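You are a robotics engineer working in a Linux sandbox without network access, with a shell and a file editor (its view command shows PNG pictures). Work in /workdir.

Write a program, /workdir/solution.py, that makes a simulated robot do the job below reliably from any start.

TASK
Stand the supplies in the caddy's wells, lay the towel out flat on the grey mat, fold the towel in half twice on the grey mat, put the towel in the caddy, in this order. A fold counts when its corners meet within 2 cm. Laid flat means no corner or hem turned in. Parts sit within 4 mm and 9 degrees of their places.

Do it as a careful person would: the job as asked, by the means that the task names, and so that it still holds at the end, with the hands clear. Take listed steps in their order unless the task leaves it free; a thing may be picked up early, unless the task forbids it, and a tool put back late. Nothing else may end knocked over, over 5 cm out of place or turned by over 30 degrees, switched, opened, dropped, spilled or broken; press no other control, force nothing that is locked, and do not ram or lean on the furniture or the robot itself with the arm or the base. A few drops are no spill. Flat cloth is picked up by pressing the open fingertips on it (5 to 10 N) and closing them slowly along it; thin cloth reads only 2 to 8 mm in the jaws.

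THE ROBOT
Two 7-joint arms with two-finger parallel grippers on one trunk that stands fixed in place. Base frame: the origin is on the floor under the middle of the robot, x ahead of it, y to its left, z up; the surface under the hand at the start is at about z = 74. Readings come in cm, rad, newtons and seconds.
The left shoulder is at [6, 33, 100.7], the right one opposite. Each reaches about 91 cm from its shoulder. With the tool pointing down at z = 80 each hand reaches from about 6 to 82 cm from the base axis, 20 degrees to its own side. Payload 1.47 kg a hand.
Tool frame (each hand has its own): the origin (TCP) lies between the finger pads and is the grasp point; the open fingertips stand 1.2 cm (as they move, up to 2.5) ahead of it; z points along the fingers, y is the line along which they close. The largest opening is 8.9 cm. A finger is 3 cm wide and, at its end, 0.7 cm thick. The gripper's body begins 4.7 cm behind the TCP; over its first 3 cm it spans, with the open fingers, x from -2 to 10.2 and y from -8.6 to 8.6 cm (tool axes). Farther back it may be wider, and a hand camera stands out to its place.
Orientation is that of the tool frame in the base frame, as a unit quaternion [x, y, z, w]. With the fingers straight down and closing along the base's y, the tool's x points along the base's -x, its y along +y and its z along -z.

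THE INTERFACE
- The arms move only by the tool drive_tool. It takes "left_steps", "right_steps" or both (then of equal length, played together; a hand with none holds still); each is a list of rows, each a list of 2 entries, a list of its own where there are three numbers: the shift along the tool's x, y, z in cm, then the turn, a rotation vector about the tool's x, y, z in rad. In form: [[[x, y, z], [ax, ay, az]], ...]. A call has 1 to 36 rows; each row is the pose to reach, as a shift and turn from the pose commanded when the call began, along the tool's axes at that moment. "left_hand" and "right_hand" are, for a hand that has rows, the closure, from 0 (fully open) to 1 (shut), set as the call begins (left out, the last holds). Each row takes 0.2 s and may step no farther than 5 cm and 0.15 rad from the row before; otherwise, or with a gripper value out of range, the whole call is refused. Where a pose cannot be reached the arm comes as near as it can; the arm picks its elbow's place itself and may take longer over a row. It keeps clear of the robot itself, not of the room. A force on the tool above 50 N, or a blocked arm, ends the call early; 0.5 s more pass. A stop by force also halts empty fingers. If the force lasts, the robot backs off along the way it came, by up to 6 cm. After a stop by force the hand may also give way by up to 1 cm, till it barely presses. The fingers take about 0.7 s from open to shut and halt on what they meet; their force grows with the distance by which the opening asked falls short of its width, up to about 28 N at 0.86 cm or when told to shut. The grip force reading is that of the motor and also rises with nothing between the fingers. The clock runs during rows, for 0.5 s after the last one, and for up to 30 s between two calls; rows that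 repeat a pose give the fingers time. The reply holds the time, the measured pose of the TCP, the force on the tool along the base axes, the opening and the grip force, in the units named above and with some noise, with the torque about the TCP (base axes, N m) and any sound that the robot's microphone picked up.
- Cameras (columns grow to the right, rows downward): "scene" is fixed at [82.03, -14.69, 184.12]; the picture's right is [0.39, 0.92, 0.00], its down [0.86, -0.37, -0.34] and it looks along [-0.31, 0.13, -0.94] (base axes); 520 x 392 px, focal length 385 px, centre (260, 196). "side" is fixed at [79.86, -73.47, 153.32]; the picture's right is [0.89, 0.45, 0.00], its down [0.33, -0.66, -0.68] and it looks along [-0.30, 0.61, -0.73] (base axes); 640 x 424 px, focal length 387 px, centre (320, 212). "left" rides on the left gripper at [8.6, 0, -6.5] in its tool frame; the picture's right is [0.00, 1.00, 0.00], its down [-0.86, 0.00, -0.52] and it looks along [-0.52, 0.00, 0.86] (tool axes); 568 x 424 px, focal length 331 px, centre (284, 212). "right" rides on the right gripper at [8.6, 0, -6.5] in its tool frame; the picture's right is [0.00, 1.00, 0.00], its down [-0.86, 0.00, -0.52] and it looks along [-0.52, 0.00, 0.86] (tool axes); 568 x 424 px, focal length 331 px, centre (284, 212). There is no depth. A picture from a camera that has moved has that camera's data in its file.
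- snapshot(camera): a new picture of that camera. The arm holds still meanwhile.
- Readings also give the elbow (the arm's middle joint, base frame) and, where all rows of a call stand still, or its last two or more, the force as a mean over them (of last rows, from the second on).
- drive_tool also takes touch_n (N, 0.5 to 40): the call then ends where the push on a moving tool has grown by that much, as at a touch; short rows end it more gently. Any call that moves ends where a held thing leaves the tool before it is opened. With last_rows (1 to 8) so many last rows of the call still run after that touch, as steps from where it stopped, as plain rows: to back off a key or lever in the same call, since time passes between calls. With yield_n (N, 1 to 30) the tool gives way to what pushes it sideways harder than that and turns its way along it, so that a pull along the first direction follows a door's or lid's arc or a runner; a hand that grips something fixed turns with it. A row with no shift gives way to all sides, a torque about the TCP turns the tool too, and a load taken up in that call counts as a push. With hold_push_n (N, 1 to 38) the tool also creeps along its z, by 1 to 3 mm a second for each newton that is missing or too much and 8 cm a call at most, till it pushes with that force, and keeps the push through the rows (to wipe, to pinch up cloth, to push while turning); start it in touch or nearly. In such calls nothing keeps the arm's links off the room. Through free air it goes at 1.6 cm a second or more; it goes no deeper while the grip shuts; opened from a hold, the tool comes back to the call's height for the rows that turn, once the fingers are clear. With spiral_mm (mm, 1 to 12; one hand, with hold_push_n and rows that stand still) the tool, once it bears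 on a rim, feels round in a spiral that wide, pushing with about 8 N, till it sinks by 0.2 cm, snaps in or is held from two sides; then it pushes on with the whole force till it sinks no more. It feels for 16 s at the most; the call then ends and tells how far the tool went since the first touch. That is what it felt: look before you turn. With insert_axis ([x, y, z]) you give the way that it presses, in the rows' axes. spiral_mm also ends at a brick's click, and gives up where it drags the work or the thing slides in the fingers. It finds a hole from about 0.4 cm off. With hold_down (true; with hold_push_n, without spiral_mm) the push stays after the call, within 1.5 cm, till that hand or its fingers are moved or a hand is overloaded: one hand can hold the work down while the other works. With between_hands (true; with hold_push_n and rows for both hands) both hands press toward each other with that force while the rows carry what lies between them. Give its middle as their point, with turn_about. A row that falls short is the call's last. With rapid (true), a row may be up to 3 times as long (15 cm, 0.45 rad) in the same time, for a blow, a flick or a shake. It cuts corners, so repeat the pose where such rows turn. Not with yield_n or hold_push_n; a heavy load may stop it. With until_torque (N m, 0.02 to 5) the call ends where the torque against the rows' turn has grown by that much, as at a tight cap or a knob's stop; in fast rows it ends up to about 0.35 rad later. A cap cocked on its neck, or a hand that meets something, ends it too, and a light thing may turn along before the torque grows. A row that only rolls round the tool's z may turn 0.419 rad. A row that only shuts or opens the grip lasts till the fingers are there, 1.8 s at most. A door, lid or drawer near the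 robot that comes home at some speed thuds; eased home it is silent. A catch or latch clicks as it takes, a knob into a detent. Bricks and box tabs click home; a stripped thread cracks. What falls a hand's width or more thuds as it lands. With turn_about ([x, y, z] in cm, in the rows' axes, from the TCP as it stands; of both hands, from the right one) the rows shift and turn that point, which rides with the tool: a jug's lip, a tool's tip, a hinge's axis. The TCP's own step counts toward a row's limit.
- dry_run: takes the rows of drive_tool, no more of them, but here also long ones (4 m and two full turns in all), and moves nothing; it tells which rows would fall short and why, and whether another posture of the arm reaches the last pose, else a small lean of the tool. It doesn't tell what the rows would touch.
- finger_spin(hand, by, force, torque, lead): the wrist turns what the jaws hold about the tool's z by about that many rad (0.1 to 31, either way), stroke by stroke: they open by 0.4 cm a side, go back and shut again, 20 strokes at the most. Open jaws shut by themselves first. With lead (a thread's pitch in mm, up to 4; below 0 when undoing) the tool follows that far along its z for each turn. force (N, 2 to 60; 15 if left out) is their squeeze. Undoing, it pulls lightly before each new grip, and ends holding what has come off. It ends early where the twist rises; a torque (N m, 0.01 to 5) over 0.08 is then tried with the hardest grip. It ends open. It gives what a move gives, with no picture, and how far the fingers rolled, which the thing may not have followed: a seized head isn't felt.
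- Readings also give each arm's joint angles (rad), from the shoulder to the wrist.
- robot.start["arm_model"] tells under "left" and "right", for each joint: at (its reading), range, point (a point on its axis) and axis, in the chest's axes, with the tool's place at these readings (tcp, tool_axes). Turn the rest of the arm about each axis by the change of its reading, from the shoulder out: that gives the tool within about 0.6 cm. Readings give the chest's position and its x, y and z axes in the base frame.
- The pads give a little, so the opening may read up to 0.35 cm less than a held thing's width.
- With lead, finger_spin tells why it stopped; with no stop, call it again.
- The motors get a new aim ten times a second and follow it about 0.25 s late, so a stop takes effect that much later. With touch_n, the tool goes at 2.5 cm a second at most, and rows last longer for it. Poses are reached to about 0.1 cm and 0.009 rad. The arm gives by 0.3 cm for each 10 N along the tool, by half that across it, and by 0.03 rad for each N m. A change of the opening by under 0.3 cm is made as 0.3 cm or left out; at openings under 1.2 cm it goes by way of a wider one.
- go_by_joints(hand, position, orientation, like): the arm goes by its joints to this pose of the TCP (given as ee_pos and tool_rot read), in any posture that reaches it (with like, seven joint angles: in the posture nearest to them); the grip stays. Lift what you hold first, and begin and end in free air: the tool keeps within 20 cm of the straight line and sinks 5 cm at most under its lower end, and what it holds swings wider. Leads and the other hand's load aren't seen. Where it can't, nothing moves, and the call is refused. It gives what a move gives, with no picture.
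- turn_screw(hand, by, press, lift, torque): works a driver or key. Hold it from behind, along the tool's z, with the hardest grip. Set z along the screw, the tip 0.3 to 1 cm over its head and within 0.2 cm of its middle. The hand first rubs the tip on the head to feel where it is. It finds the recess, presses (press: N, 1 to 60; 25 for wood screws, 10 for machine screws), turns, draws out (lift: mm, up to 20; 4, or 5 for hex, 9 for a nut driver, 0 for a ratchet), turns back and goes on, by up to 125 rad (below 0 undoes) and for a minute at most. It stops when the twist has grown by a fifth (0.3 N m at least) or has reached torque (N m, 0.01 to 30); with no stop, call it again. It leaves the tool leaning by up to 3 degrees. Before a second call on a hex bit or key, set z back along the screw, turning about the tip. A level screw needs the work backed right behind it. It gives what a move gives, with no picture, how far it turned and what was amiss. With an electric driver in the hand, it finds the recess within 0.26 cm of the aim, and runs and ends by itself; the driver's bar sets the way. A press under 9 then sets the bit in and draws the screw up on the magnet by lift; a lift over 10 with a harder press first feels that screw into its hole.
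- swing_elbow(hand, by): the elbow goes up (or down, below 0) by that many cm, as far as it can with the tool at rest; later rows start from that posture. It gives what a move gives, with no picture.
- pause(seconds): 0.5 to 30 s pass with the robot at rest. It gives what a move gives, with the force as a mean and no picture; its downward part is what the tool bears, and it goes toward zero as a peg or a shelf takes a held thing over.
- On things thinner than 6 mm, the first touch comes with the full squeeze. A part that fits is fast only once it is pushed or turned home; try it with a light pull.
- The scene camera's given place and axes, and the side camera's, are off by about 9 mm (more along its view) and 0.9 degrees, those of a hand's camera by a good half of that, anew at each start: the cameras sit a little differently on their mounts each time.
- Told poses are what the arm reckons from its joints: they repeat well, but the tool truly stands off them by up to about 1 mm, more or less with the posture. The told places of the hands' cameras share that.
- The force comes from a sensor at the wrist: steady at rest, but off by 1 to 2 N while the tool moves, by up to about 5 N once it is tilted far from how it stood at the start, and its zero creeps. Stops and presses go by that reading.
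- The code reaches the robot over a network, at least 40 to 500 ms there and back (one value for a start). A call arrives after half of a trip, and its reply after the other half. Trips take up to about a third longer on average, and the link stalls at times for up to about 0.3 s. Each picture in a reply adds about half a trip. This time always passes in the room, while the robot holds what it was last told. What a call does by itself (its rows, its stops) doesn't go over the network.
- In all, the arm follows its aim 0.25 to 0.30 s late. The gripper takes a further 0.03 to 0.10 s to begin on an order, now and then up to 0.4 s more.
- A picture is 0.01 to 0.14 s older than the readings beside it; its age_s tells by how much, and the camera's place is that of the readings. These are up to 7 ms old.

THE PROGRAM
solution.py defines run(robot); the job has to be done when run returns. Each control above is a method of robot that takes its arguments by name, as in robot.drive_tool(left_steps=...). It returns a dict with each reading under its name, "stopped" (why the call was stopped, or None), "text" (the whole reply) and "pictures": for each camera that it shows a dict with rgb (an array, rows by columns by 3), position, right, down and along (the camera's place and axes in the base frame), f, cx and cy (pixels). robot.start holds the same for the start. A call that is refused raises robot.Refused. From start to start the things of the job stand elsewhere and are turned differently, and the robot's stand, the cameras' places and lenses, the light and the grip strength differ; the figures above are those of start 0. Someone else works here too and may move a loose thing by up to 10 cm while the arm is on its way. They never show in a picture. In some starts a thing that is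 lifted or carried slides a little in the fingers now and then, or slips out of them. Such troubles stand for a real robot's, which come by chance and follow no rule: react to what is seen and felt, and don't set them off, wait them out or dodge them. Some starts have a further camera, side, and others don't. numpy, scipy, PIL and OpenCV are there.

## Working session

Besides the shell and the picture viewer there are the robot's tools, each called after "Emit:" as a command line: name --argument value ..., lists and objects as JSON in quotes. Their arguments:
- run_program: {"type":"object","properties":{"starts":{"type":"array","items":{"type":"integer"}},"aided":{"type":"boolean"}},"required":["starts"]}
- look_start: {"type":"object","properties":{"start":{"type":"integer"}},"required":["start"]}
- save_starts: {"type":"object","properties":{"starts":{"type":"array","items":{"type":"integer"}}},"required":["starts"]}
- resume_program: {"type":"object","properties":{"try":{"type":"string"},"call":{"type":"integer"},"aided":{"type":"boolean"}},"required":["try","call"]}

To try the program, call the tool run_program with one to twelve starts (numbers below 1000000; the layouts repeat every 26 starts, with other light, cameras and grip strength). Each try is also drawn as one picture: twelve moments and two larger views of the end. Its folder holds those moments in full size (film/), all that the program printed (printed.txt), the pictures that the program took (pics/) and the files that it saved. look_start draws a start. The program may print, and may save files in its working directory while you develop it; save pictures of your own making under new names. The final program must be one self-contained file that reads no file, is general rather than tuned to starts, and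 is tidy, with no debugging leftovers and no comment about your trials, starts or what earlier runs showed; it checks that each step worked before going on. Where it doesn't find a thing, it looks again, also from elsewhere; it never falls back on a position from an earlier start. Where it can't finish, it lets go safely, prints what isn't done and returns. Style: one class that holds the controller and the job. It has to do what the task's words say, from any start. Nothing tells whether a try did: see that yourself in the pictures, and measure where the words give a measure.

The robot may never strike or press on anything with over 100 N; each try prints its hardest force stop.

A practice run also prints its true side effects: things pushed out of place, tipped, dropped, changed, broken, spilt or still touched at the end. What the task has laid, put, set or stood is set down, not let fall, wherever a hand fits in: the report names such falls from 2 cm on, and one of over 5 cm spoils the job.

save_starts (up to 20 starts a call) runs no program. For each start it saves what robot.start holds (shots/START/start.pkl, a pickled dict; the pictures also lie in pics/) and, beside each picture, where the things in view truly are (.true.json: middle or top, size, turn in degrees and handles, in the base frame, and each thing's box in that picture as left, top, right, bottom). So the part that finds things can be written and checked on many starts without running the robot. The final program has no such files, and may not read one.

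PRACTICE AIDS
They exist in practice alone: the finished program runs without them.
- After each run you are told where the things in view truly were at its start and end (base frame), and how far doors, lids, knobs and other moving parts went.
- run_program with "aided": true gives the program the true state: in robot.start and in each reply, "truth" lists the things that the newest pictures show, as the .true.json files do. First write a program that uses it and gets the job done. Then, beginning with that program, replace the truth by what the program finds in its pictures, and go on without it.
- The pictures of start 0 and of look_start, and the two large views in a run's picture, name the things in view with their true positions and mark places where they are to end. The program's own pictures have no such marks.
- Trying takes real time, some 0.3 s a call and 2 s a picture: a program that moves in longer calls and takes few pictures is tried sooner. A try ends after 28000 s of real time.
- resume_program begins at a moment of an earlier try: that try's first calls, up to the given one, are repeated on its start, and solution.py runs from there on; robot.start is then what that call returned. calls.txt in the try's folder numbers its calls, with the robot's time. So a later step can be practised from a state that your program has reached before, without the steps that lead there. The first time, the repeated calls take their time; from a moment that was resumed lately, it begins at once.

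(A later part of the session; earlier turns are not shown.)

Emit:
run_program --starts '[200,201,202,203,204,205,206,207,208,209,210,211]'

```text
start 200: the program ran to its end; ended at 656 s after 298 calls; force stops 0; side effects: none; picture: runs/036_start200/film.png
truly, at the start (base frame, cm): receiver battery middle [76.7, 22.8, 76.8], turned 131.0 degrees; shaft oiler middle [38.2, 33.9, 78.1], turned 13.0 degrees; spares case middle [57.2, 27.0, 76.3], turned 111.0 degrees; grease pot middle [46.0, 34.5, 76.3], turned -112.0 degrees; cell tester middle [27.6, 33.0, 77.2], turned 56.0 degrees; towel middle [68.8, 5.6, 76.4], its own corners [[72.5, 12.4, 74.3], [62.2, 8.1, 74.4], [59.5, -4.6, 74.5], [76.6, 12.0, 76.6]], 23% lying open; grey mat top [49.0, -24.2, 74.0], turned 90.0 degrees; caddy top [39.5, 10.4, 74.4], turned 90.0 degrees; pond caddy middle [39.5, 13.8, 75.5], turned -90.0 degrees; knurled nut middle [33.5, 51.0, 74.9], turned -90.0 degrees; scrap tray middle [50.5, 51.0, 75.5], turned -90.0 degrees; chipped propeller middle [33.5, 58.0, 75.3], turned -90.0 degrees
truly, at the end (base frame, cm): receiver battery middle [29.5, 24.5, 77.2], turned -90.0 degrees; shaft oiler middle [34.5, 24.5, 78.5], turned 13.0 degrees; spares case middle [39.5, 24.4, 76.7], turned 90.0 degrees; grease pot middle [44.4, 24.3, 76.7], turned -111.0 degrees; cell tester middle [49.5, 24.4, 77.6], turned 90.0 degrees; towel middle [40.8, 10.6, 76.5], its own corners [[48.4, 1.8, 77.5], [48.8, 2.5, 77.2], [48.8, 2.4, 76.6], [48.5, 3.1, 75.2]], 22% lying open; grey mat top [49.0, -24.2, 74.0], turned 90.0 degrees; caddy top [39.4, 10.5, 74.4], turned 90.0 degrees; chipped propeller middle [33.5, 58.0, 75.3], turned -90.0 degrees; knurled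 nut middle [33.5, 51.0, 74.9], turned -90.0 degrees; knurled nut middle [33.5, 65.0, 74.9], turned -90.0 degrees; teal t-shirt middle [47.6, -58.2, 76.6], its own corners (two of the hem, then the upper outer ends) [[42.5, -68.5, 74.2], [40.8, -51.2, 74.7], [46.5, -54.1, 74.1], [47.2, -62.8, 74.1]], the middle of its top edge [48.9, -51.3, 75.1], 22% lying open
sup t=287 n L L L h1 h13 A f t=509 [ 2.5 -2. ] ok o0.32 o0.64 ok left0 o1.25 G 
 bin True  a265 [-8.7 -8.6] [10.   8.3] t=649
 {}

start 201: the program ran to its end; ended at 874 s after 438 calls; force stops 0; side effects: none; picture: runs/036_start201/film.png
truly, at the start (base frame, cm): receiver battery middle [59.4, 35.5, 76.8], turned -166.0 degrees; shaft oiler middle [41.0, 34.2, 78.1], turned 165.0 degrees; spares case middle [75.3, 26.6, 76.3], turned -15.0 degrees; grease pot middle [51.6, 32.5, 76.3], turned -21.0 degrees; cell tester middle [56.1, 16.9, 77.2], turned -120.0 degrees; towel middle [69.9, 5.2, 76.3], its own corners [[73.2, 12.3, 74.3], [62.9, 7.2, 74.4], [60.9, -5.5, 74.6], [77.8, 11.7, 75.7]], 23% lying open; grey mat top [49.0, -24.2, 74.0], turned 90.0 degrees; caddy top [39.5, 10.4, 74.4], turned 90.0 degrees; pond caddy middle [39.5, 13.8, 75.5], turned -90.0 degrees; scrap tray middle [50.5, 51.0, 75.5], turned -90.0 degrees; knurled nut middle [33.5, 51.0, 74.9], turned -90.0 degrees; chipped propeller middle [33.5, 58.0, 75.3], turned -90.0 degrees
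truly, at the end (base frame, cm): receiver battery middle [29.6, 24.2, 77.2], turned -180.0 degrees; shaft oiler middle [34.5, 24.3, 78.5], turned 164.0 degrees; spares case middle [39.6, 24.2, 76.7], turned -90.0 degrees; grease pot middle [44.5, 24.2, 76.7], turned -50.0 degrees; cell tester middle [49.6, 24.2, 77.6], turned 90.0 degrees; towel middle [40.6, 12.1, 76.1], its own corners [[49.4, 4.6, 75.8], [49.3, 3.9, 76.3], [49.1, 4.6, 74.7], [49.0, 4.8, 75.3]], 25% lying open; grey mat top [49.0, -24.2, 74.0], turned 90.0 degrees; caddy top [39.6, 10.4, 74.4], turned 90.0 degrees; chipped propeller middle [33.5, 58.0, 75.3], turned -90.0 degrees; knurled nut middle [33.5, 51.0, 74.9], turned -90.0 degrees; knurled nut middle [33.5, 65.0, 74.9], turned -90.0 degrees; spinner nut middle [33.5, 71.0, 75.2], turned -90.0 degrees; teal t-shirt middle [47.6, -58.3, 76.6], its own corners (two of the hem, then the upper outer ends) [[42.4, -68.5, 74.2], [40.8, -51.2, 74.7], [46.5, -54.2, 74.1], [47.2, -62.8, 74.1]], the middle of its top edge [48.9, -51.3, 75.1], 22% lying open
sup t=227 n L h5 h1 S f t=398 [2.9 0.6] ok o0.59 ok left0 o1.09 G 
 bin False  a318 [-16.6  -7.3] [10.6 10.5] t=520
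 DROP520 n L L h6 h1 S f T f t=741 [ 0.9 -0.8] ok o0.28 o0.53 ok left0 o1.09 G 
 bin True  a298 [-8.8 -6.8] [10.6 10.5] t=868
 {}

start 202: the program ran to its end; ended at 701 s after 304 calls; force stops 0; side effects: none; picture: runs/036_start202/film.png
truly, at the start (base frame, cm): receiver battery middle [62.4, 5.2, 76.8], turned 92.0 degrees; shaft oiler middle [29.1, 2.6, 78.1], turned -62.0 degrees; spares case middle [55.0, 3.0, 76.3], turned -164.0 degrees; grease pot middle [39.8, 5.0, 76.3], turned 91.0 degrees; cell tester middle [46.9, 2.3, 77.2], turned 133.0 degrees; towel middle [68.8, -21.1, 76.4], its own corners [[70.8, -13.7, 74.3], [61.5, -20.3, 74.5], [61.8, -33.4, 74.6], [75.1, -13.4, 76.4]], 22% lying open; grey mat top [49.0, -54.2, 74.0], turned 90.0 degrees; caddy top [39.5, -19.6, 74.4], turned 90.0 degrees; scrap tray middle [50.5, 21.0, 75.5], turned -90.0 degrees; knurled nut middle [33.5, 21.0, 74.9], turned -90.0 degrees; pond caddy middle [39.5, -16.2, 75.5], turned -90.0 degrees; chipped propeller middle [33.5, 28.0, 75.3], turned -90.0 degrees; spinner nut middle [33.5, 41.0, 75.2], turned -90.0 degrees
truly, at the end (base frame, cm): receiver battery middle [29.6, -5.6, 77.2], turned 179.0 degrees; shaft oiler middle [34.7, -5.7, 78.5], turned -123.0 degrees; spares case middle [39.6, -5.7, 76.7], turned -91.0 degrees; grease pot middle [44.6, -5.7, 76.7], turned 60.0 degrees; cell tester middle [49.7, -5.9, 77.6], turned -91.0 degrees; towel middle [40.4, -19.3, 76.2], its own corners [[48.6, -26.8, 74.7], [49.5, -27.0, 75.2], [50.1, -26.5, 75.5], [49.1, -26.5, 76.5]], 23% lying open; grey mat top [49.0, -54.2, 74.0], turned 90.0 degrees; caddy top [39.5, -19.7, 74.4], turned 89.0 degrees; propeller nozzle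 middle [36.5, 54.0, 75.8], turned -90.0 degrees; spinner nut middle [33.5, 41.0, 75.2], turned -90.0 degrees; knurled nut middle [33.5, 35.0, 74.9], turned -90.0 degrees
sup t=272 n L w0 DROP385 n c!r L h4 h1 S f t=548 [ 6.5 -0.1] ok o0.45 ok ok slid  left0 o1.09 G 
 bin True  a263 [-9.  -7.4] [10.6  8.8] t=693
 {'short': 1}

start 203: the program ran to its end; ended at 810 s after 339 calls; force stops 0; side effects: none; picture: runs/036_start203/film.png
truly, at the start (base frame, cm): receiver battery middle [74.3, 32.2, 76.8], turned 81.0 degrees; shaft oiler middle [48.4, 36.5, 78.1], turned 107.0 degrees; spares case middle [42.4, 32.0, 76.3], turned -58.0 degrees; grease pot middle [29.6, 33.0, 76.3], turned -97.0 degrees; cell tester middle [62.1, 25.0, 77.2], turned -50.0 degrees; towel middle [68.2, 12.1, 76.4], its own corners [[71.6, 19.0, 74.4], [61.2, 14.2, 74.4], [59.5, 0.9, 74.4], [75.7, 18.4, 76.5]], 23% lying open; grey mat top [49.0, -24.2, 74.0], turned 90.0 degrees; caddy top [39.5, 10.4, 74.4], turned 90.0 degrees; scrap tray middle [50.5, 51.0, 75.5], turned -90.0 degrees; knurled nut middle [33.5, 51.0, 74.9], turned -90.0 degrees; pond caddy middle [39.5, 13.8, 75.5], turned -90.0 degrees; chipped propeller middle [33.5, 58.0, 75.3], turned -90.0 degrees; knurled nut middle [33.5, 65.0, 74.9], turned -90.0 degrees
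truly, at the end (base frame, cm): receiver battery middle [29.8, 24.9, 77.2], turned 88.0 degrees; shaft oiler middle [34.8, 24.8, 78.5], turned 105.0 degrees; spares case middle [39.8, 24.5, 76.7], turned -92.0 degrees; grease pot middle [44.8, 24.4, 76.7], turned -159.0 degrees; cell tester middle [49.8, 24.1, 77.6], turned -92.0 degrees; towel middle [40.9, 10.9, 76.2], its own corners [[49.2, 2.9, 76.7], [50.0, 3.6, 76.2], [50.2, 4.1, 76.0], [49.4, 4.0, 74.7]], 23% lying open; grey mat top [49.0, -24.2, 74.0], turned 90.0 degrees; caddy top [39.3, 10.7, 74.4], turned 88.0 degrees; chipped propeller middle [33.5, 58.0, 75.3], turned -90.0 degrees; knurled nut middle [33.5, 51.0, 74.9], turned -90.0 degrees; knurled nut middle [33.5, 65.0, 74.9], turned -90.0 degrees; spinner nut middle [33.5, 71.0, 75.2], turned -90.0 degrees; teal t-shirt middle [47.6, -58.2, 76.6], its own corners (two of the hem, then the upper outer ends) [[42.5, -68.5, 74.2], [40.8, -51.2, 74.7], [46.5, -54.1, 74.1], [47.2, -62.8, 74.1]], the middle of its top edge [48.9, -51.3, 75.1], 22% lying open
sup t=314 n L L h1 h7 A n L h2 h3 A f t=669 [0.3 0.8] ok o0.45 ok left0 o1.28 G 
 bin True  a274 [-8.6 -8. ] [11.3  8.4] t=802
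 {}

start 204: the program ran to its end; ended at 925 s after 419 calls; force stops 0; side effects: none; picture: runs/036_start204/film.png
truly, at the start (base frame, cm): receiver battery middle [33.6, 33.2, 76.8], turned 32.0 degrees; shaft oiler middle [69.3, 35.7, 78.1], turned -105.0 degrees; spares case middle [49.3, 33.9, 76.3], turned 65.0 degrees; grease pot middle [58.5, 32.1, 76.3], turned 2.0 degrees; cell tester middle [58.8, 40.4, 77.2], turned -43.0 degrees; towel middle [63.5, 6.7, 76.3], its own corners [[64.8, 13.8, 74.3], [56.3, 6.9, 74.4], [57.4, -6.1, 74.7], [69.3, 15.5, 76.4]], 23% lying open; grey mat top [49.0, -24.2, 74.0], turned 90.0 degrees; caddy top [39.5, 10.4, 74.4], turned 90.0 degrees; scrap tray middle [50.5, 51.0, 75.5], turned -90.0 degrees; pond caddy middle [39.5, 13.8, 75.5], turned -90.0 degrees; knurled nut middle [33.5, 51.0, 74.9], turned -90.0 degrees; chipped propeller middle [33.5, 58.0, 75.3], turned -90.0 degrees; leaflet middle [75.4, 68.0, 87.3], turned -90.0 degrees
truly, at the end (base frame, cm): receiver battery middle [29.6, 24.2, 77.2], turned 91.0 degrees; shaft oiler middle [34.6, 24.1, 78.5], turned -104.0 degrees; spares case middle [39.6, 24.2, 76.7], turned 90.0 degrees; grease pot middle [44.6, 24.1, 76.7], turned 2.0 degrees; cell tester middle [49.6, 24.3, 77.6], turned -90.0 degrees; towel middle [40.5, 10.0, 76.2], its own corners [[48.2, 2.0, 76.2], [49.6, 2.9, 75.8], [48.9, 3.2, 75.3], [49.3, 2.9, 74.7]], 24% lying open; grey mat top [49.0, -24.2, 74.0], turned 90.0 degrees; caddy top [39.6, 10.3, 74.4], turned 90.0 degrees; chipped propeller middle [33.5, 58.0, 75.3], turned -90.0 degrees; knurled nut middle [33.5, 51.0, 74.9], turned -90.0 degrees; knurled nut middle [33.5, 65.0, 74.9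], turned -90.0 degrees; spinner nut middle [33.5, 71.0, 75.2], turned -90.0 degrees; teal t-shirt middle [47.6, -58.3, 76.6], its own corners (two of the hem, then the upper outer ends) [[42.4, -68.5, 74.2], [40.8, -51.2, 74.7], [46.5, -54.2, 74.1], [47.2, -62.8, 74.1]], the middle of its top edge [48.9, -51.3, 75.1], 22% lying open
sup t=264 n L h2 h1 S n T f t=502 [ 0.9 -0.3] ok o0.44 ok left0 o1.09 G 
 bin False  a250 [-9.2 -8.4] [10.3  8.6] t=625
 DROP625 n L L h5 h4 S f t=793 [0.6 0.4] ok o0.39 ok left0 o0.88 G 
 bin True  a279 [-8.8 -9.2] [10.2  8.1] t=917
 {}

start 205: the program ran to its end; ended at 610 s after 297 calls; force stops 0; side effects: none; picture: runs/036_start205/film.png
truly, at the start (base frame, cm): receiver battery middle [59.0, 27.3, 76.8], turned 50.0 degrees; shaft oiler middle [32.4, 28.6, 78.1], turned -119.0 degrees; spares case middle [64.8, 36.2, 76.3], turned 104.0 degrees; grease pot middle [71.7, 21.0, 76.3], turned -38.0 degrees; cell tester middle [49.4, 31.0, 77.2], turned 136.0 degrees; towel middle [70.1, 3.5, 76.3], its own corners [[71.5, 11.1, 74.3], [63.5, 4.0, 74.3], [64.6, -9.9, 74.6], [76.4, 11.8, 76.8]], 23% lying open; grey mat top [54.0, -29.2, 74.0], turned 90.0 degrees; caddy top [44.5, 5.4, 74.4], turned 90.0 degrees; pond caddy middle [44.5, 8.8, 75.5], turned -90.0 degrees; knurled nut middle [38.5, 46.0, 74.9], turned -90.0 degrees; scrap tray middle [55.5, 46.0, 75.5], turned -90.0 degrees; chipped propeller middle [38.5, 53.0, 75.3], turned -90.0 degrees; knurled nut middle [38.5, 60.0, 74.9], turned -90.0 degrees
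truly, at the end (base frame, cm): receiver battery middle [34.6, 19.3, 77.2], turned 90.0 degrees; shaft oiler middle [39.6, 19.4, 78.5], turned -180.0 degrees; spares case middle [44.7, 19.2, 76.7], turned 89.0 degrees; grease pot middle [49.5, 19.3, 76.7], turned -38.0 degrees; cell tester middle [54.7, 19.1, 77.6], turned 89.0 degrees; towel middle [44.7, 6.4, 76.3], its own corners [[52.0, -1.5, 74.8], [52.5, -2.0, 75.3], [52.9, -1.7, 76.5], [52.8, -1.4, 77.1]], 22% lying open; grey mat top [54.0, -29.2, 74.0], turned 90.0 degrees; caddy top [44.5, 5.4, 74.4], turned 89.0 degrees; chipped propeller middle [38.5, 53.0, 75.3], turned -90.0 degrees; knurled nut middle [38.5, 60.0, 74.9], turned -90.0 degrees; spinner nut middle [38.5, 66.0, 75.2], turned -90.0 degrees; knurled nut middle [38.5, 46.0, 74.9], turned -90.0 degrees
sup t=242 n L L h1 h1 S n T f t=475 [-0.7 -0.5] ok o0.48 ok left0 o0.97 G 
 bin True  a264 [-9.9 -7.3] [ 8.7 10.2] t=603
 {}

start 206: the program ran to its end; ended at 1163 s after 524 calls; force stops 0; side effects: none; picture: runs/036_start206/film.png
truly, at the start (base frame, cm): receiver battery middle [42.6, 68.4, 76.8], turned 73.0 degrees; shaft oiler middle [68.6, 69.6, 78.1], turned 29.0 degrees; spares case middle [51.7, 69.2, 76.3], turned -165.0 degrees; grease pot middle [32.8, 69.9, 76.3], turned -82.0 degrees; cell tester middle [64.8, 60.4, 77.2], turned -27.0 degrees; towel middle [71.5, 43.2, 76.4], its own corners [[75.4, 49.7, 74.5], [64.8, 45.9, 74.4], [62.1, 32.8, 74.4], [79.5, 48.7, 76.0]], 23% lying open; grey mat top [54.0, 10.8, 74.0], turned 90.0 degrees; caddy top [44.5, 45.4, 74.4], turned 90.0 degrees; pond caddy middle [44.5, 48.8, 75.5], turned -90.0 degrees; teal t-shirt middle [52.6, -23.2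, 76.6], its own corners (two of the hem, then the upper outer ends) [[47.5, -33.5, 74.2], [45.8, -16.2, 74.7], [51.5, -19.1, 74.1], [52.2, -27.8, 74.1]], the middle of its top edge [53.9, -16.3, 75.1], 22% lying open
truly, at the end (base frame, cm): receiver battery middle [34.6, 59.2, 77.2], turned 90.0 degrees; shaft oiler middle [39.6, 59.2, 78.5], turned -1.0 degrees; spares case middle [44.5, 59.3, 76.7], turned -90.0 degrees; grease pot middle [49.5, 59.2, 76.7], turned -112.0 degrees; cell tester middle [54.5, 59.3, 77.6], turned 90.0 degrees; towel middle [45.2, 46.2, 76.4], its own corners [[54.5, 38.2, 76.0], [53.8, 38.4, 76.8], [53.7, 38.5, 74.8], [53.8, 38.3, 75.3]], 21% lying open; grey mat top [54.0, 10.8, 74.0], turned 90.0 degrees; caddy top [44.5, 45.4, 74.4], turned 90.0 degrees; pond caddy middle [44.5, 48.8, 75.5], turned -90.0 degrees
sup t=241 n L h1 h3 A n T n A n T f T f t=698 [0.5 0.4] ok o0.32 o0.45 ok left0 o1.08 G 
 bin False  a361 [-15.2  -9.7] [11.8 10.5] t=841
 DROP841 n L L h4 h1 S f t=1028 [-0.3  1.1] ok o0.49 ok left0 o1.05 G 
 bin True  a247 [-9.6 -7.3] [10.   8.5] t=1155
 {}

start 207: the program ran to its end; ended at 957 s after 457 calls; force stops 0; side effects: none; picture: runs/036_start207/film.png
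truly, at the start (base frame, cm): receiver battery middle [48.6, 0.6, 76.8], turned 14.0 degrees; shaft oiler middle [37.5, 3.7, 78.1], turned -2.0 degrees; spares case middle [66.7, -1.1, 76.3], turned 2.0 degrees; grease pot middle [79.6, -7.2, 76.3], turned -75.0 degrees; cell tester middle [33.1, -1.5, 77.2], turned -175.0 degrees; towel middle [73.2, -25.7, 76.4], its own corners [[74.4, -18.1, 74.3], [66.1, -25.5, 74.4], [66.8, -38.0, 74.5], [79.1, -17.0, 76.7]], 23% lying open; grey mat top [54.0, -59.2, 74.0], turned 90.0 degrees; caddy top [44.5, -24.6, 74.4], turned 90.0 degrees; knurled nut middle [38.5, 16.0, 74.9], turned -90.0 degrees; scrap tray middle [55.5, 16.0, 75.5], turned -90.0 degrees; pond caddy middle [44.5, -21.2, 75.5], turned -90.0 degrees; chipped propeller middle [38.5, 23.0, 75.3], turned -90.0 degrees
truly, at the end (base frame, cm): receiver battery middle [34.8, -10.4, 77.2], turned 0.0 degrees; shaft oiler middle [39.9, -10.6, 78.5], turned -3.0 degrees; spares case middle [44.8, -10.7, 76.7], turned 88.0 degrees; grease pot middle [49.9, -10.8, 76.7], turned -136.0 degrees; cell tester middle [54.9, -11.0, 77.6], turned -91.0 degrees; towel middle [45.8, -24.4, 76.1], its own corners [[53.5, -32.6, 76.6], [55.0, -32.2, 75.5], [54.6, -31.8, 75.2], [54.8, -31.4, 74.7]], 24% lying open; grey mat top [54.0, -59.2, 74.0], turned 90.0 degrees; caddy top [44.4, -24.6, 74.4], turned 89.0 degrees; propeller nozzle middle [41.5, 49.0, 75.8], turned -90.0 degrees; spinner nut middle [38.5, 36.0, 75.2], turned -90.0 degrees
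sup t=218 n L L L! DROP317 n L L L h1 h6 S n L h1 h6 S n L h1 h8 S n T f t=821 [ 0.6 -0.5] ok o0.58 ok ok ok slid  left0 o1.15 G 
 bin True  a278 [-8.3 -7.7] [11.1  9. ] t=951
 {'short': 2}

start 208: the program ran to its end; ended at 628 s after 310 calls; force stops 0; side effects: none; picture: runs/036_start208/film.png
truly, at the start (base frame, cm): receiver battery middle [64.0, 25.1, 76.8], turned 75.0 degrees; shaft oiler middle [28.4, 35.4, 78.1], turned 17.0 degrees; spares case middle [64.1, 32.2, 76.3], turned 20.0 degrees; grease pot middle [38.4, 31.7, 76.3], turned -125.0 degrees; cell tester middle [39.4, 38.0, 77.2], turned 135.0 degrees; towel middle [72.2, 9.0, 76.3], its own corners [[72.8, 16.6, 74.3], [65.0, 8.7, 74.4], [67.0, -4.0, 74.5], [77.6, 17.6, 76.1]], 23% lying open; grey mat top [49.0, -24.2, 74.0], turned 90.0 degrees; caddy top [39.5, 10.4, 74.4], turned 90.0 degrees; pond caddy middle [39.5, 13.8, 75.5], turned -90.0 degrees; knurled nut middle [33.5, 51.0, 74.9], turned -90.0 degrees; scrap tray middle [50.5, 51.0, 75.5], turned -90.0 degrees; chipped propeller middle [33.5, 58.0, 75.3], turned -90.0 degrees
truly, at the end (base frame, cm): receiver battery middle [29.7, 24.3, 77.2], turned 90.0 degrees; shaft oiler middle [34.7, 24.3, 78.5], turned -13.0 degrees; spares case middle [39.7, 24.3, 76.7], turned -91.0 degrees; grease pot middle [44.7, 24.2, 76.7], turned -99.0 degrees; cell tester middle [49.7, 24.3, 77.6], turned 90.0 degrees; towel middle [40.8, 10.8, 76.1], its own corners [[49.0, 2.8, 76.9], [49.5, 3.3, 75.8], [49.5, 3.0, 75.1], [48.6, 3.2, 74.7]], 24% lying open; grey mat top [49.0, -24.2, 74.0], turned 90.0 degrees; caddy top [39.6, 10.4, 74.4], turned 90.0 degrees; chipped propeller middle [33.5, 58.0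, 75.3], turned -90.0 degrees; knurled nut middle [33.5, 51.0, 74.9], turned -90.0 degrees; knurled nut middle [33.5, 65.0, 74.9], turned -90.0 degrees; spinner nut middle [33.5, 71.0, 75.2], turned -90.0 degrees; teal t-shirt middle [47.6, -58.2, 76.6], its own corners (two of the hem, then the upper outer ends) [[42.5, -68.5, 74.2], [40.8, -51.2, 74.7], [46.5, -54.1, 74.1], [47.2, -62.8, 74.1]], the middle of its top edge [48.9, -51.3, 75.1], 22% lying open
sup t=247 n L h5 h1 S f T n A f t=504 [ 0.7 -0.9] ok o0.57 ok left0 o0.99 G 
 bin True  a271 [-9.4 -8. ] [10.6  8.7] t=621
 {}

start 209: the program ran to its end; ended at 747 s after 347 calls; force stops 0; side effects: none; picture: runs/036_start209/film.png
truly, at the start (base frame, cm): receiver battery middle [60.5, 32.3, 76.8], turned -85.0 degrees; shaft oiler middle [35.2, 39.1, 78.1], turned -74.0 degrees; spares case middle [61.9, 38.7, 76.3], turned -8.0 degrees; grease pot middle [75.1, 31.0, 76.3], turned -99.0 degrees; cell tester middle [70.9, 36.9, 77.2], turned -9.0 degrees; towel middle [72.4, 15.0, 76.4], its own corners [[72.1, 23.0, 74.4], [65.9, 15.5, 74.8], [69.3, 2.2, 74.4], [78.0, 24.0, 76.2]], 22% lying open; grey mat top [54.0, -19.2, 74.0], turned 90.0 degrees; caddy top [44.5, 15.4, 74.4], turned 90.0 degrees; pond caddy middle [44.5, 18.8, 75.5], turned -90.0 degrees; knurled nut middle [38.5, 56.0, 74.9], turned -90.0 degrees
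truly, at the end (base frame, cm): receiver battery middle [34.3, 29.4, 77.2], turned -91.0 degrees; shaft oiler middle [39.3, 29.3, 78.5], turned -81.0 degrees; spares case middle [44.3, 29.2, 76.7], turned 90.0 degrees; grease pot middle [49.3, 29.3, 76.7], turned -99.0 degrees; cell tester middle [54.3, 29.2, 77.6], turned -90.0 degrees; towel middle [45.3, 16.0, 76.4], its own corners [[54.8, 8.8, 75.4], [54.4, 8.7, 76.4], [53.9, 9.1, 74.7], [54.3, 9.5, 75.0]], 21% lying open; grey mat top [54.0, -19.2, 74.0], turned 90.0 degrees; caddy top [44.2, 15.4, 74.4], turned 90.0 degrees; knurled nut middle [38.5, 56.0, 74.9], turned -90.0 degrees; chipped propeller middle [38.5, 63.0, 75.3], turned -90.0 degrees; knurled nut middle [38.5, 70.0, 74.9], turned -90.0 degrees; spinner nut middle [38.5, 76.0, 75.2], turned -90.0 degrees
sup t=415 n L h5 h1 S n T! DROP604 f t=615 [ 0.8 -0.1] ok o0.41 ok left0 o1.08 G 
 bin True  a248 [-10.1  -8.6] [10.4  8.7] t=741
 {}

start 210: the program ran to its end; ended at 547 s after 282 calls; force stops 0; side effects: none; picture: runs/036_start210/film.png
truly, at the start (base frame, cm): receiver battery middle [75.9, 39.2, 76.8], turned -83.0 degrees; shaft oiler middle [67.6, 34.8, 78.1], turned -96.0 degrees; spares case middle [47.7, 38.1, 76.3], turned -75.0 degrees; grease pot middle [33.8, 40.3, 76.3], turned 155.0 degrees; cell tester middle [57.7, 42.9, 77.2], turned 2.0 degrees; towel middle [73.2, 16.4, 76.4], its own corners [[77.3, 22.9, 74.3], [66.5, 19.3, 74.4], [63.7, 6.2, 74.5], [80.6, 22.1, 76.0]], 22% lying open; grey mat top [54.0, -19.2, 74.0], turned 90.0 degrees; caddy top [44.5, 15.4, 74.4], turned 90.0 degrees; knurled nut middle [38.5, 56.0, 74.9], turned -90.0 degrees; scrap tray middle [55.5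, 56.0, 75.5], turned -90.0 degrees; chipped propeller middle [38.5, 63.0, 75.3], turned -90.0 degrees; pond caddy middle [44.5, 18.8, 75.5], turned -90.0 degrees; knurled nut middle [38.5, 70.0, 74.9], turned -90.0 degrees
truly, at the end (base frame, cm): receiver battery middle [34.7, 29.3, 77.2], turned -90.0 degrees; shaft oiler middle [39.7, 29.2, 78.5], turned -96.0 degrees; spares case middle [44.6, 29.3, 76.7], turned -90.0 degrees; grease pot middle [49.6, 29.3, 76.7], turned 154.0 degrees; cell tester middle [54.6, 29.3, 77.6], turned -90.0 degrees; towel middle [45.4, 16.4, 76.1], its own corners [[54.3, 8.3, 75.5], [53.9, 8.6, 76.3], [52.9, 8.4, 74.7], [53.6, 8.4, 75.1]], 24% lying open; grey mat top [54.0, -19.2, 74.0], turned 90.0 degrees; caddy top [44.6, 15.4, 74.4], turned 90.0 degrees; knurled nut middle [38.5, 56.0, 74.9], turned -90.0 degrees; chipped propeller middle [38.5, 63.0, 75.3], turned -90.0 degrees; knurled nut middle [38.5, 70.0, 74.9], turned -90.0 degrees
sup t=215 n L h6 h2 S n T f t=417 [ 0.6 -0.4] ok o0.45 ok left0 o1.01 G 
 bin True  a275 [-8.7 -6.9] [10.1 10.1] t=540
 {}

start 211: the program ran to its end; ended at 577 s after 266 calls; force stops 0; side effects: none; picture: runs/036_start211/film.png
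truly, at the start (base frame, cm): receiver battery middle [68.0, 26.0, 76.8], turned 37.0 degrees; shaft oiler middle [28.8, 32.8, 78.1], turned -5.0 degrees; spares case middle [60.2, 26.7, 76.3], turned 13.0 degrees; grease pot middle [34.9, 33.8, 76.3], turned 33.0 degrees; cell tester middle [55.5, 31.6, 77.2], turned -177.0 degrees; towel middle [73.0, 11.2, 76.3], its own corners [[76.7, 17.7, 74.3], [66.3, 13.9, 74.4], [63.4, 1.2, 74.5], [81.3, 17.3, 76.4]], 23% lying open; grey mat top [49.0, -24.2, 74.0], turned 90.0 degrees; caddy top [39.5, 10.4, 74.4], turned 90.0 degrees; pond caddy middle [39.5, 13.8, 75.5], turned -90.0 degrees; knurled nut middle [33.5, 51.0, 74.9], turned -90.0 degrees; scrap tray middle [50.5, 51.0, 75.5], turned -90.0 degrees; chipped propeller middle [33.5, 58.0, 75.3], turned -90.0 degrees
truly, at the end (base frame, cm): receiver battery middle [29.8, 24.5, 77.2], turned 0.0 degrees; shaft oiler middle [34.9, 24.4, 78.5], turned -63.0 degrees; spares case middle [39.9, 24.3, 76.7], turned -90.0 degrees; grease pot middle [44.8, 24.4, 76.7], turned 32.0 degrees; cell tester middle [49.9, 24.2, 77.6], turned 90.0 degrees; towel middle [40.6, 11.4, 76.3], its own corners [[48.4, 3.6, 74.7], [49.2, 3.5, 75.3], [49.6, 3.4, 75.9], [48.7, 3.1, 76.3]], 22% lying open; grey mat top [49.0, -24.2, 74.0], turned 90.0 degrees; caddy top [39.7, 10.4, 74.4], turned 90.0 degrees; chipped propeller middle [33.5, 58.0, 75.3], turned -90.0 degrees; knurled nut middle [33.5, 51.0, 74.9], turned -90.0 degrees; knurled nut middle [33.5, 65.0, 74.9], turned -90.0 degrees; teal t-shirt middle [47.6, -58.2, 76.6], its own corners (two of the hem, then the upper outer ends) [[42.5, -68.5, 74.2], [40.8, -51.2, 74.7], [46.5, -54.1, 74.1], [47.2, -62.8,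 74.1]], the middle of its top edge [48.9, -51.3, 75.1], 22% lying open
sup t=278 n L L h7 h1 S f t=454 [1.4 1. ] ok o0.44 ok left0 o1.04 G 
 bin True  a265 [-8.9 -7.3] [9.8 9.8] t=571
 {}
```

```bash
cd /workdir && cat mk.sh && wc -l src/* && ls runs | tail -15 && cat src/a_head.py src/b_move.py
```

```text
cat src/*.py > solution.py; [ -n "$1" ] && cat dev/hooks.py dev/tell.py dev/$1.py >> solution.py; python3 -m py_compile solution.py && wc -l solution.py
  156 src/a_head.py
  160 src/b_move.py
  148 src/c_see.py
  335 src/d_supplies.py
  375 src/e_spread.py
  202 src/f_fold.py
 1376 total
035_start6
035_start7
035_start9
036_start200
036_start201
036_start202
036_start203
036_start204
036_start205
036_start206
036_start207
036_start208
036_start209
036_start210
036_start211
"""Stands the supplies in the caddy's wells, then spreads, folds and stows the towel.

Lengths are in cm, and heights count from the table top. A hand's pose is the vector
[x, y, z, yaw, lean x, lean y] of its shut fingertips; a thing's pose is the place of its
middle and its rotation matrix.
"""
from types import SimpleNamespace as Record

import cv2
import numpy as np
from scipy.spatial.transform import Rotation

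TABLE = np.array([0, 0, 74.0])
TIP = 2.45          # the shut fingertips stand this far ahead of the TCP
WIDE = 8.9          # largest opening
HANDS = ("left", "right")
STEPS = ("standing the supplies in the wells", "laying the towel flat on the mat",
         "folding the towel twice", "putting the towel in the caddy")
SHOULDER = {"left": np.array([6, 33, 26.7]), "right": np.array([6, -33, 26.7])}
DOWN = np.diag([-1.0, 1.0, -1.0])
UP = np.array([0, 0, 1.0, 0, 0, 0])
SPAN = 63.0         # the wrist stays this near to the shoulder
PLY = 0.23          # what one layer of the towel reads in the jaws
CARRY = 10.2        # a carried thing clears the tallest supply
ROUNDS = 44         # so often at most is the towel worked on to spread it


def norm(v):
    return np.linalg.norm(v, axis=-1)


def unit(v):
    return v / norm(v)[..., None]


def heading(a):
    return np.stack([np.cos(a), np.sin(a)], -1)


def angle(v):
    return np.arctan2(v[1], v[0])


def across(v):
    return np.array([-v[1], v[0]])


def wrap(a, period=2 * np.pi):
    return (a + period / 2) % period - period / 2


def ramp(x, low, high):
    return np.clip((x - low) / (high - low), 0, 1)


def turn(vector):
    return Rotation.from_rotvec(vector).as_matrix()


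def spin(yaw):
    return turn(np.multiply.outer(yaw, [0, 0, 1.0]))


def attitude(yaw, lean=(0, 0)):
    """The tool's axes for a yaw and a lean, which points where the fingers point."""
    return turn([lean[1], -lean[0], 0]) @ spin(yaw) @ DOWN


def spot(xy, z, yaw, lean=(0, 0)):
    return np.r_[xy[:2], z, yaw, lean]


def box(xs, ys, zs):
    return np.array([[x, y, z] for x in xs for y in ys for z in zs], float)


def barrel(*rings):
    around = heading(np.arange(20) * np.pi / 10)
    return np.array([[*(r * u), z] for r, z in rings for u in around])


def shape(middle, parts, **more):
    """A thing as convex parts (colour, weight, points), about a middle at that height.

    A part with a negative weight lacks the colour; such marks tell the top from the foot.
    """
    parts = [(colour, weight, points - [0, 0, middle]) for colour, weight, points in parts]
    hull = np.vstack([points for _, _, points in parts])
    return Record(parts=parts, hull=hull, middle=middle, radius=norm(hull).max(), **more)


# Hue from and to (degrees), and the saturations between which a pixel begins to count.
COLOURS = {
    "red": (-30, 15, 0.2, 0.4), "orange": (17, 41, 0.27, 0.47), "yellow": (39, 66, 0.2, 0.36),
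    "green": (115, 160, 0.16, 0.28), "teal": (168, 197, 0.3, 0.45), "blue": (205, 260, 0.24, 0.4),
}

# In the order of placing: the flat ones need room beside their wells, the oiler is tallest.
# well: its place along the caddy; sides: equal ways to stand in it; grip: the fingertips' height.
SUPPLIES = {
    "spares case": shape(2.3, [
        ("red", 1, box((-2.42, 2.42), (-1.08, 1.08), (0, 4.55))),
        *[("light", -0.3, box((-0.35, 0.35), (y,), (3.1, 4.0))) for y in (-1.1, 1.1)],
        *[("light", 0.1, box((-2, 2), (y,), (1.7, 2.7))) for y in (-1.1, 1.1)],
    ], size=(5.0, 2.2, 4.6), well=0, sides=2, grip=2.2),
    "cell tester": shape(3.2, [
        ("slate", 1, box((-1.93, 1.93), (-0.63, 0.63), (0, 6.3))),
        *[("slate", -0.1, box((-1.45, 1.45), (y,), (4.25, 5.6))) for y in (-0.65, 0.65)],
    ], size=(4.0, 1.3, 6.4), well=10, sides=2, grip=3.0),
    "receiver battery": shape(2.8, [
        ("blue", 1, box((-1.44, 1.44), (-1.44, 1.44), (0.1, 5.55))),
        *[("blue", -0.1, barrel((0.45, 5.6)) + [x, x, 0]) for x in (-0.7, 0.7)],
    ], size=(3.0, 3.0, 5.6), well=-10, sides=4, grip=2.7),
    "grease pot": shape(2.35, [
        ("green", 1, barrel((1.9, 3.85), (1.9, 4.65))),
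        ("green", -0.4, barrel((1.85, 0), (1.85, 3.8))),
    ], size=(3.9, 3.9, 4.7), well=5, sides=12, grip=2.6),
    "shaft oiler": shape(2.8, [
        ("yellow", 0.5, barrel((1.29, 4.5), (1.29, 5.0), (0.7, 5.6))),
        ("yellow", 0.3, barrel((1.25, 0), (1.25, 1.5))),
        ("red", 0.5, barrel((0.64, 5.8), (0.64, 6.7), (0.19, 8.15))),
    ], size=(2.6, 2.6, 8.2), well=-5, sides=12, grip=2.7),
}
CADDY = shape(0, [("orange", 0.7, box((-12.5, 12.5), (-13.75, 6.85), (0, 3))),
                  ("orange", 0.7, box((-12.5, 12.5), (6.85, 13.75), (0, 0.4)))])
CADDY_FLOOR = 0.4
RIM = 1.8                       # the wells' depth
WELLS_Y, BIN_Y = 10.5, -3.4     # the row of wells and the middle of the bin, across the caddy
MAT = shape(0, [("grey", 1, box((-24.5, 24.5), (-22, 22), (0,)))])
FINGERS = shape(0, [("dark", 0.7, np.array(
    [[1.55, 4.75, -1.12], [-1.45, 4.75, -1.12], [-1.45, 5.17, -1.12], [-1.45, 5.17, 0.4],
     [1.55, 4.45, -0.93], [1.55, 4.45, 0.9], [-1.45, 4.45, -0.93]]) * [1, side, 1]) for side in (-1, 1)])

# The ways in which a fit may vary a pose: rows of a shift and a turn.
ON_TABLE = np.eye(6)[[0, 1, 5]]
ANY_WAY = np.eye(6)
RESTS = turn(np.pi / 2 * np.array([[0, 0, 0], [1, 0, 0], [0, 1, 0], [2, 0, 0]]))
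COMPASS = heading(np.arange(40) * np.pi / 20 + 0.01).T


class Job:
    def __init__(self, robot):
        self.robot = robot
        self.now = dict(robot.start)
        self.random = np.random.default_rng(0)
        self.mounts = {}
        self.caddy = self.mat = None
        self.main = self.other = self.side = self.bed = self.line = None
        self.foreign = np.zeros((0, 2))
        self.places = {}
        self.bites = {}
        self.rounds = ROUNDS
        self.stowings = 0
        self.parked = set()
        self.done = 0

    # ---------------------------------------------------------------- moving

    def tcp(self, hand):
        return self.now[hand + "_ee_pos"] - TABLE

    def axes(self, hand):
        return Rotation.from_quat(self.now[hand + "_tool_rot"]).as_matrix()

    def opening(self, hand):
        return self.now[hand + "_opening"]

    def is_shut(self, hand):
        return hand not in self.parked and self.now[hand + "_grip_force"] > 5

    @staticmethod
    def bearing(hand, xy):
        return angle(xy[:2] - SHOULDER[hand][:2])

    @staticmethod
    def nearer(xy):
        return "left" if xy[1] > 0 else "right"

    def easy(self, hand, xy, yaw, period=2 * np.pi):
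        """The equivalent yaw that twists the wrist least."""
        middle = self.bearing(hand, xy) + np.pi
        return middle + wrap(yaw - middle, period)

    def pose(self, hand):
        axes = self.axes(hand)
        lean = heading(angle(axes[:, 2])) * np.arccos(np.clip(-axes[2, 2], -1, 1))
        yaw = angle((axes.T @ attitude(0, lean))[:, 0])
        twist = self.now[hand + "_joint angles"][6] * (1 if hand == "left" else -1)
        near = self.bearing(hand, self.tcp(hand)) + np.pi + twist
        return np.r_[self.tcp(hand) + TIP * axes[:, 2], near + wrap(yaw - near), lean]

    @staticmethod
    def span(hand, tip, leans):
        """How far the wrist is from the shoulder at these leans, with a margin for leaning."""
        size = np.maximum(norm(leans), 1e-6)[..., None]
        along = np.concatenate([leans * np.sin(size) / size, -np.cos(size)], -1)
        flange = tip - (24.7 + TIP) * along - SHOULDER[hand]
        axial = (flange * along).sum(-1)
        return np.hypot(axial, norm(flange - axial[..., None] * along) - 7.6) + 2 * size[..., 0]

    def reach(self, hand, pose, toward=None):
        """The pose, leaning as much further as the arm needs to get there."""
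        toward = heading(self.bearing(hand, pose)) if toward is None else toward
        leans = pose[4:] + np.outer(np.linspace(0, 1.5, 151), toward)
        return np.r_[pose[:4], leans[np.argmin(np.maximum(self.span(hand, pose[:3], leans), SPAN))]]

    def drive(self, steps, opening=None, **options):
        for hand, rows in steps.items():
            options[hand + "_steps"] = rows
            if opening is not None:
                options[hand + "_hand"] = float(np.clip(1 - opening / WIDE, 0, 1))
        self.now.update(self.robot.drive_tool(**options))
        return not self.now["stopped"]

    def move(self, ways, step=4.5, settle=0, **options):
        """Leads hands through their poses together; tells whether they all got there."""
        start, rows = np.array([self.pose(hand) for hand in ways]), []
        for goal in map(np.array, zip(*ways.values())):
            shares = np.linspace(0, 1, int(norm(goal - start).max() / 2) + 5)[1:]
            line = np.array([start] + [[self.reach(*pair) for pair in zip(ways, start + (goal - start) * share)]
                                       for share in shares])
            change = np.diff(line, axis=0)
            swing = norm(change[..., 3:]) + 0.4 * abs(change[..., 3]) * norm(line[1:, :, 4:]).clip(0, 1)
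            effort = np.r_[0, np.cumsum(np.maximum(norm(change[..., :3]) / step, swing / 0.135).max(1) + 1e-6)]
            times = np.linspace(0, effort[-1], int(np.ceil(effort[-1])) + 1)[1:]
            columns = [np.interp(times, effort, column) for column in line.reshape(len(line), -1).T]
            rows += list(np.stack(columns, 1).reshape(len(times), -1, 6))
            start = line[-1]
        rows += rows[-1:] * settle
        for first in range(0, len(rows), 36):
            part, steps = np.array(rows[first:first + 36]), {}
            for hand, poses in zip(ways, part.swapaxes(0, 1)):
                tcp, back = self.tcp(hand), self.axes(hand).T
                turns = [attitude(pose[3], pose[4:]) for pose in poses]
                steps[hand] = [[(back @ (pose[:3] - TIP * axes[:, 2] - tcp)).tolist(),
                                Rotation.from_matrix(back @ axes).as_rotvec().tolist()]
                               for pose, axes in zip(poses, turns)]
            finished = self.drive(steps, **options)
            miss = np.array([self.pose(hand) for hand in ways]) - part[-1]
            if not finished or norm(miss[:, :3]).max() > 1.5 or abs(wrap(miss[:, 3:])).max() > 0.15:
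                return False
        return True

    def go(self, hand, *poses, **options):
        return self.move({hand: poses}, **options)

    def hold(self, hands, rows, opening=None, **options):
        return self.drive({hand: [[[0, 0, 0], [0, 0, 0]]] * rows for hand in hands}, opening, **options)

    def rise(self, hand, height, **options):
        pose = self.pose(hand)
        return pose[2] > height - 0.5 or self.go(hand, pose + UP * (height - pose[2]), **options)

    def go_by_joints(self, hand, pose):
        """Takes the hand through free air to a pose, with the arm in its natural posture."""
        side, bearing = (1 if hand == "left" else -1), self.bearing(hand, pose)
        axes = attitude(pose[3], pose[4:])
        like = [-side * bearing, -0.3, 0, 2.0, 0, 1.2, side * (pose[3] - bearing - np.pi)]
        try:
            self.now.update(self.robot.go_by_joints(
                hand=hand, position=(pose[:3] - TIP * axes[:, 2] + TABLE).tolist(),
                orientation=Rotation.from_matrix(axes).as_quat().tolist(), like=[float(q) for q in like]))
        except self.robot.Refused:
            return False
        return norm(self.pose(hand)[:3] - pose[:3]) < 1.5

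    def park(self, hand):
        """Takes a hand out of the way; the right one keeps off the wall at the table's end."""
        if hand not in self.parked:
            y = -38 if self.caddy is None else np.clip(self.caddy.place[1] - 83, -57, -38)
            xy = np.array([25, 57 if hand == "left" else y])
            pose = spot(xy, 36, self.bearing(hand, xy) + np.pi)
            if not self.rise(hand, 30):
                self.go(hand, self.pose(hand) + [6, 0, 6, 0, 0, 0])
                self.rise(hand, 30)
            if not self.go_by_joints(hand, pose):
                self.go(hand, pose)
            self.parked.add(hand)

    def use(self, hand):
        """Gives the table to this hand alone."""
        self.park("left" if hand == "right" else "right")

    def travel(self, hand, pose, height=12.0, **options):
        """Goes up, over and down to a pose."""
        self.parked.discard(hand)
        here = self.pose(hand)
        over = pose + UP * max(height - pose[2], 0)
        way = [here + UP * (over[2] - here[2])] if here[2] < over[2] else []
        if self.go(hand, *way, over, pose, settle=2, **options):
            return True
        if self.now["stopped"]:
            return False
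        self.rise(hand, 22)
        return (self.go_by_joints(hand, self.reach(hand, pose + UP * max(22 - pose[2], 0)))
                and self.go(hand, pose, settle=2, **options))

    def hover(self, hand, pose, opening):
        """Brings an empty hand to a pose over cloth, with room in its joints for what follows."""
        if hand in self.parked or abs(self.now[hand + "_joint angles"][2]) > 1.8:
            self.rise(hand, 20)
            self.go_by_joints(hand, self.reach(hand, pose + UP * 16))
        return self.travel(hand, pose, 9, opening=opening)

    def look(self, hand, xy, distance, twist=0.0, lean=0.0):
        """A picture of a place on the table from that far, the hand being open and empty."""
        bearing = self.bearing(hand, xy)
        for size in np.arange(lean, 1.3, 0.05):
            axes = attitude(bearing + np.pi + twist, heading(bearing) * size)
            tip = np.r_[xy[:2], 0] - axes @ (distance * np.array([-0.41, 0, 0.91]) + [8.6, 0, -6.5 - TIP])
            tip[2] = max(tip[2], 0.5 * distance)
            if self.span(hand, tip, heading(bearing) * size) < SPAN:
                break
        self.travel(hand, np.r_[tip, bearing + np.pi + twist, heading(bearing) * size], opening=WIDE)
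        return self.picture(hand)
```

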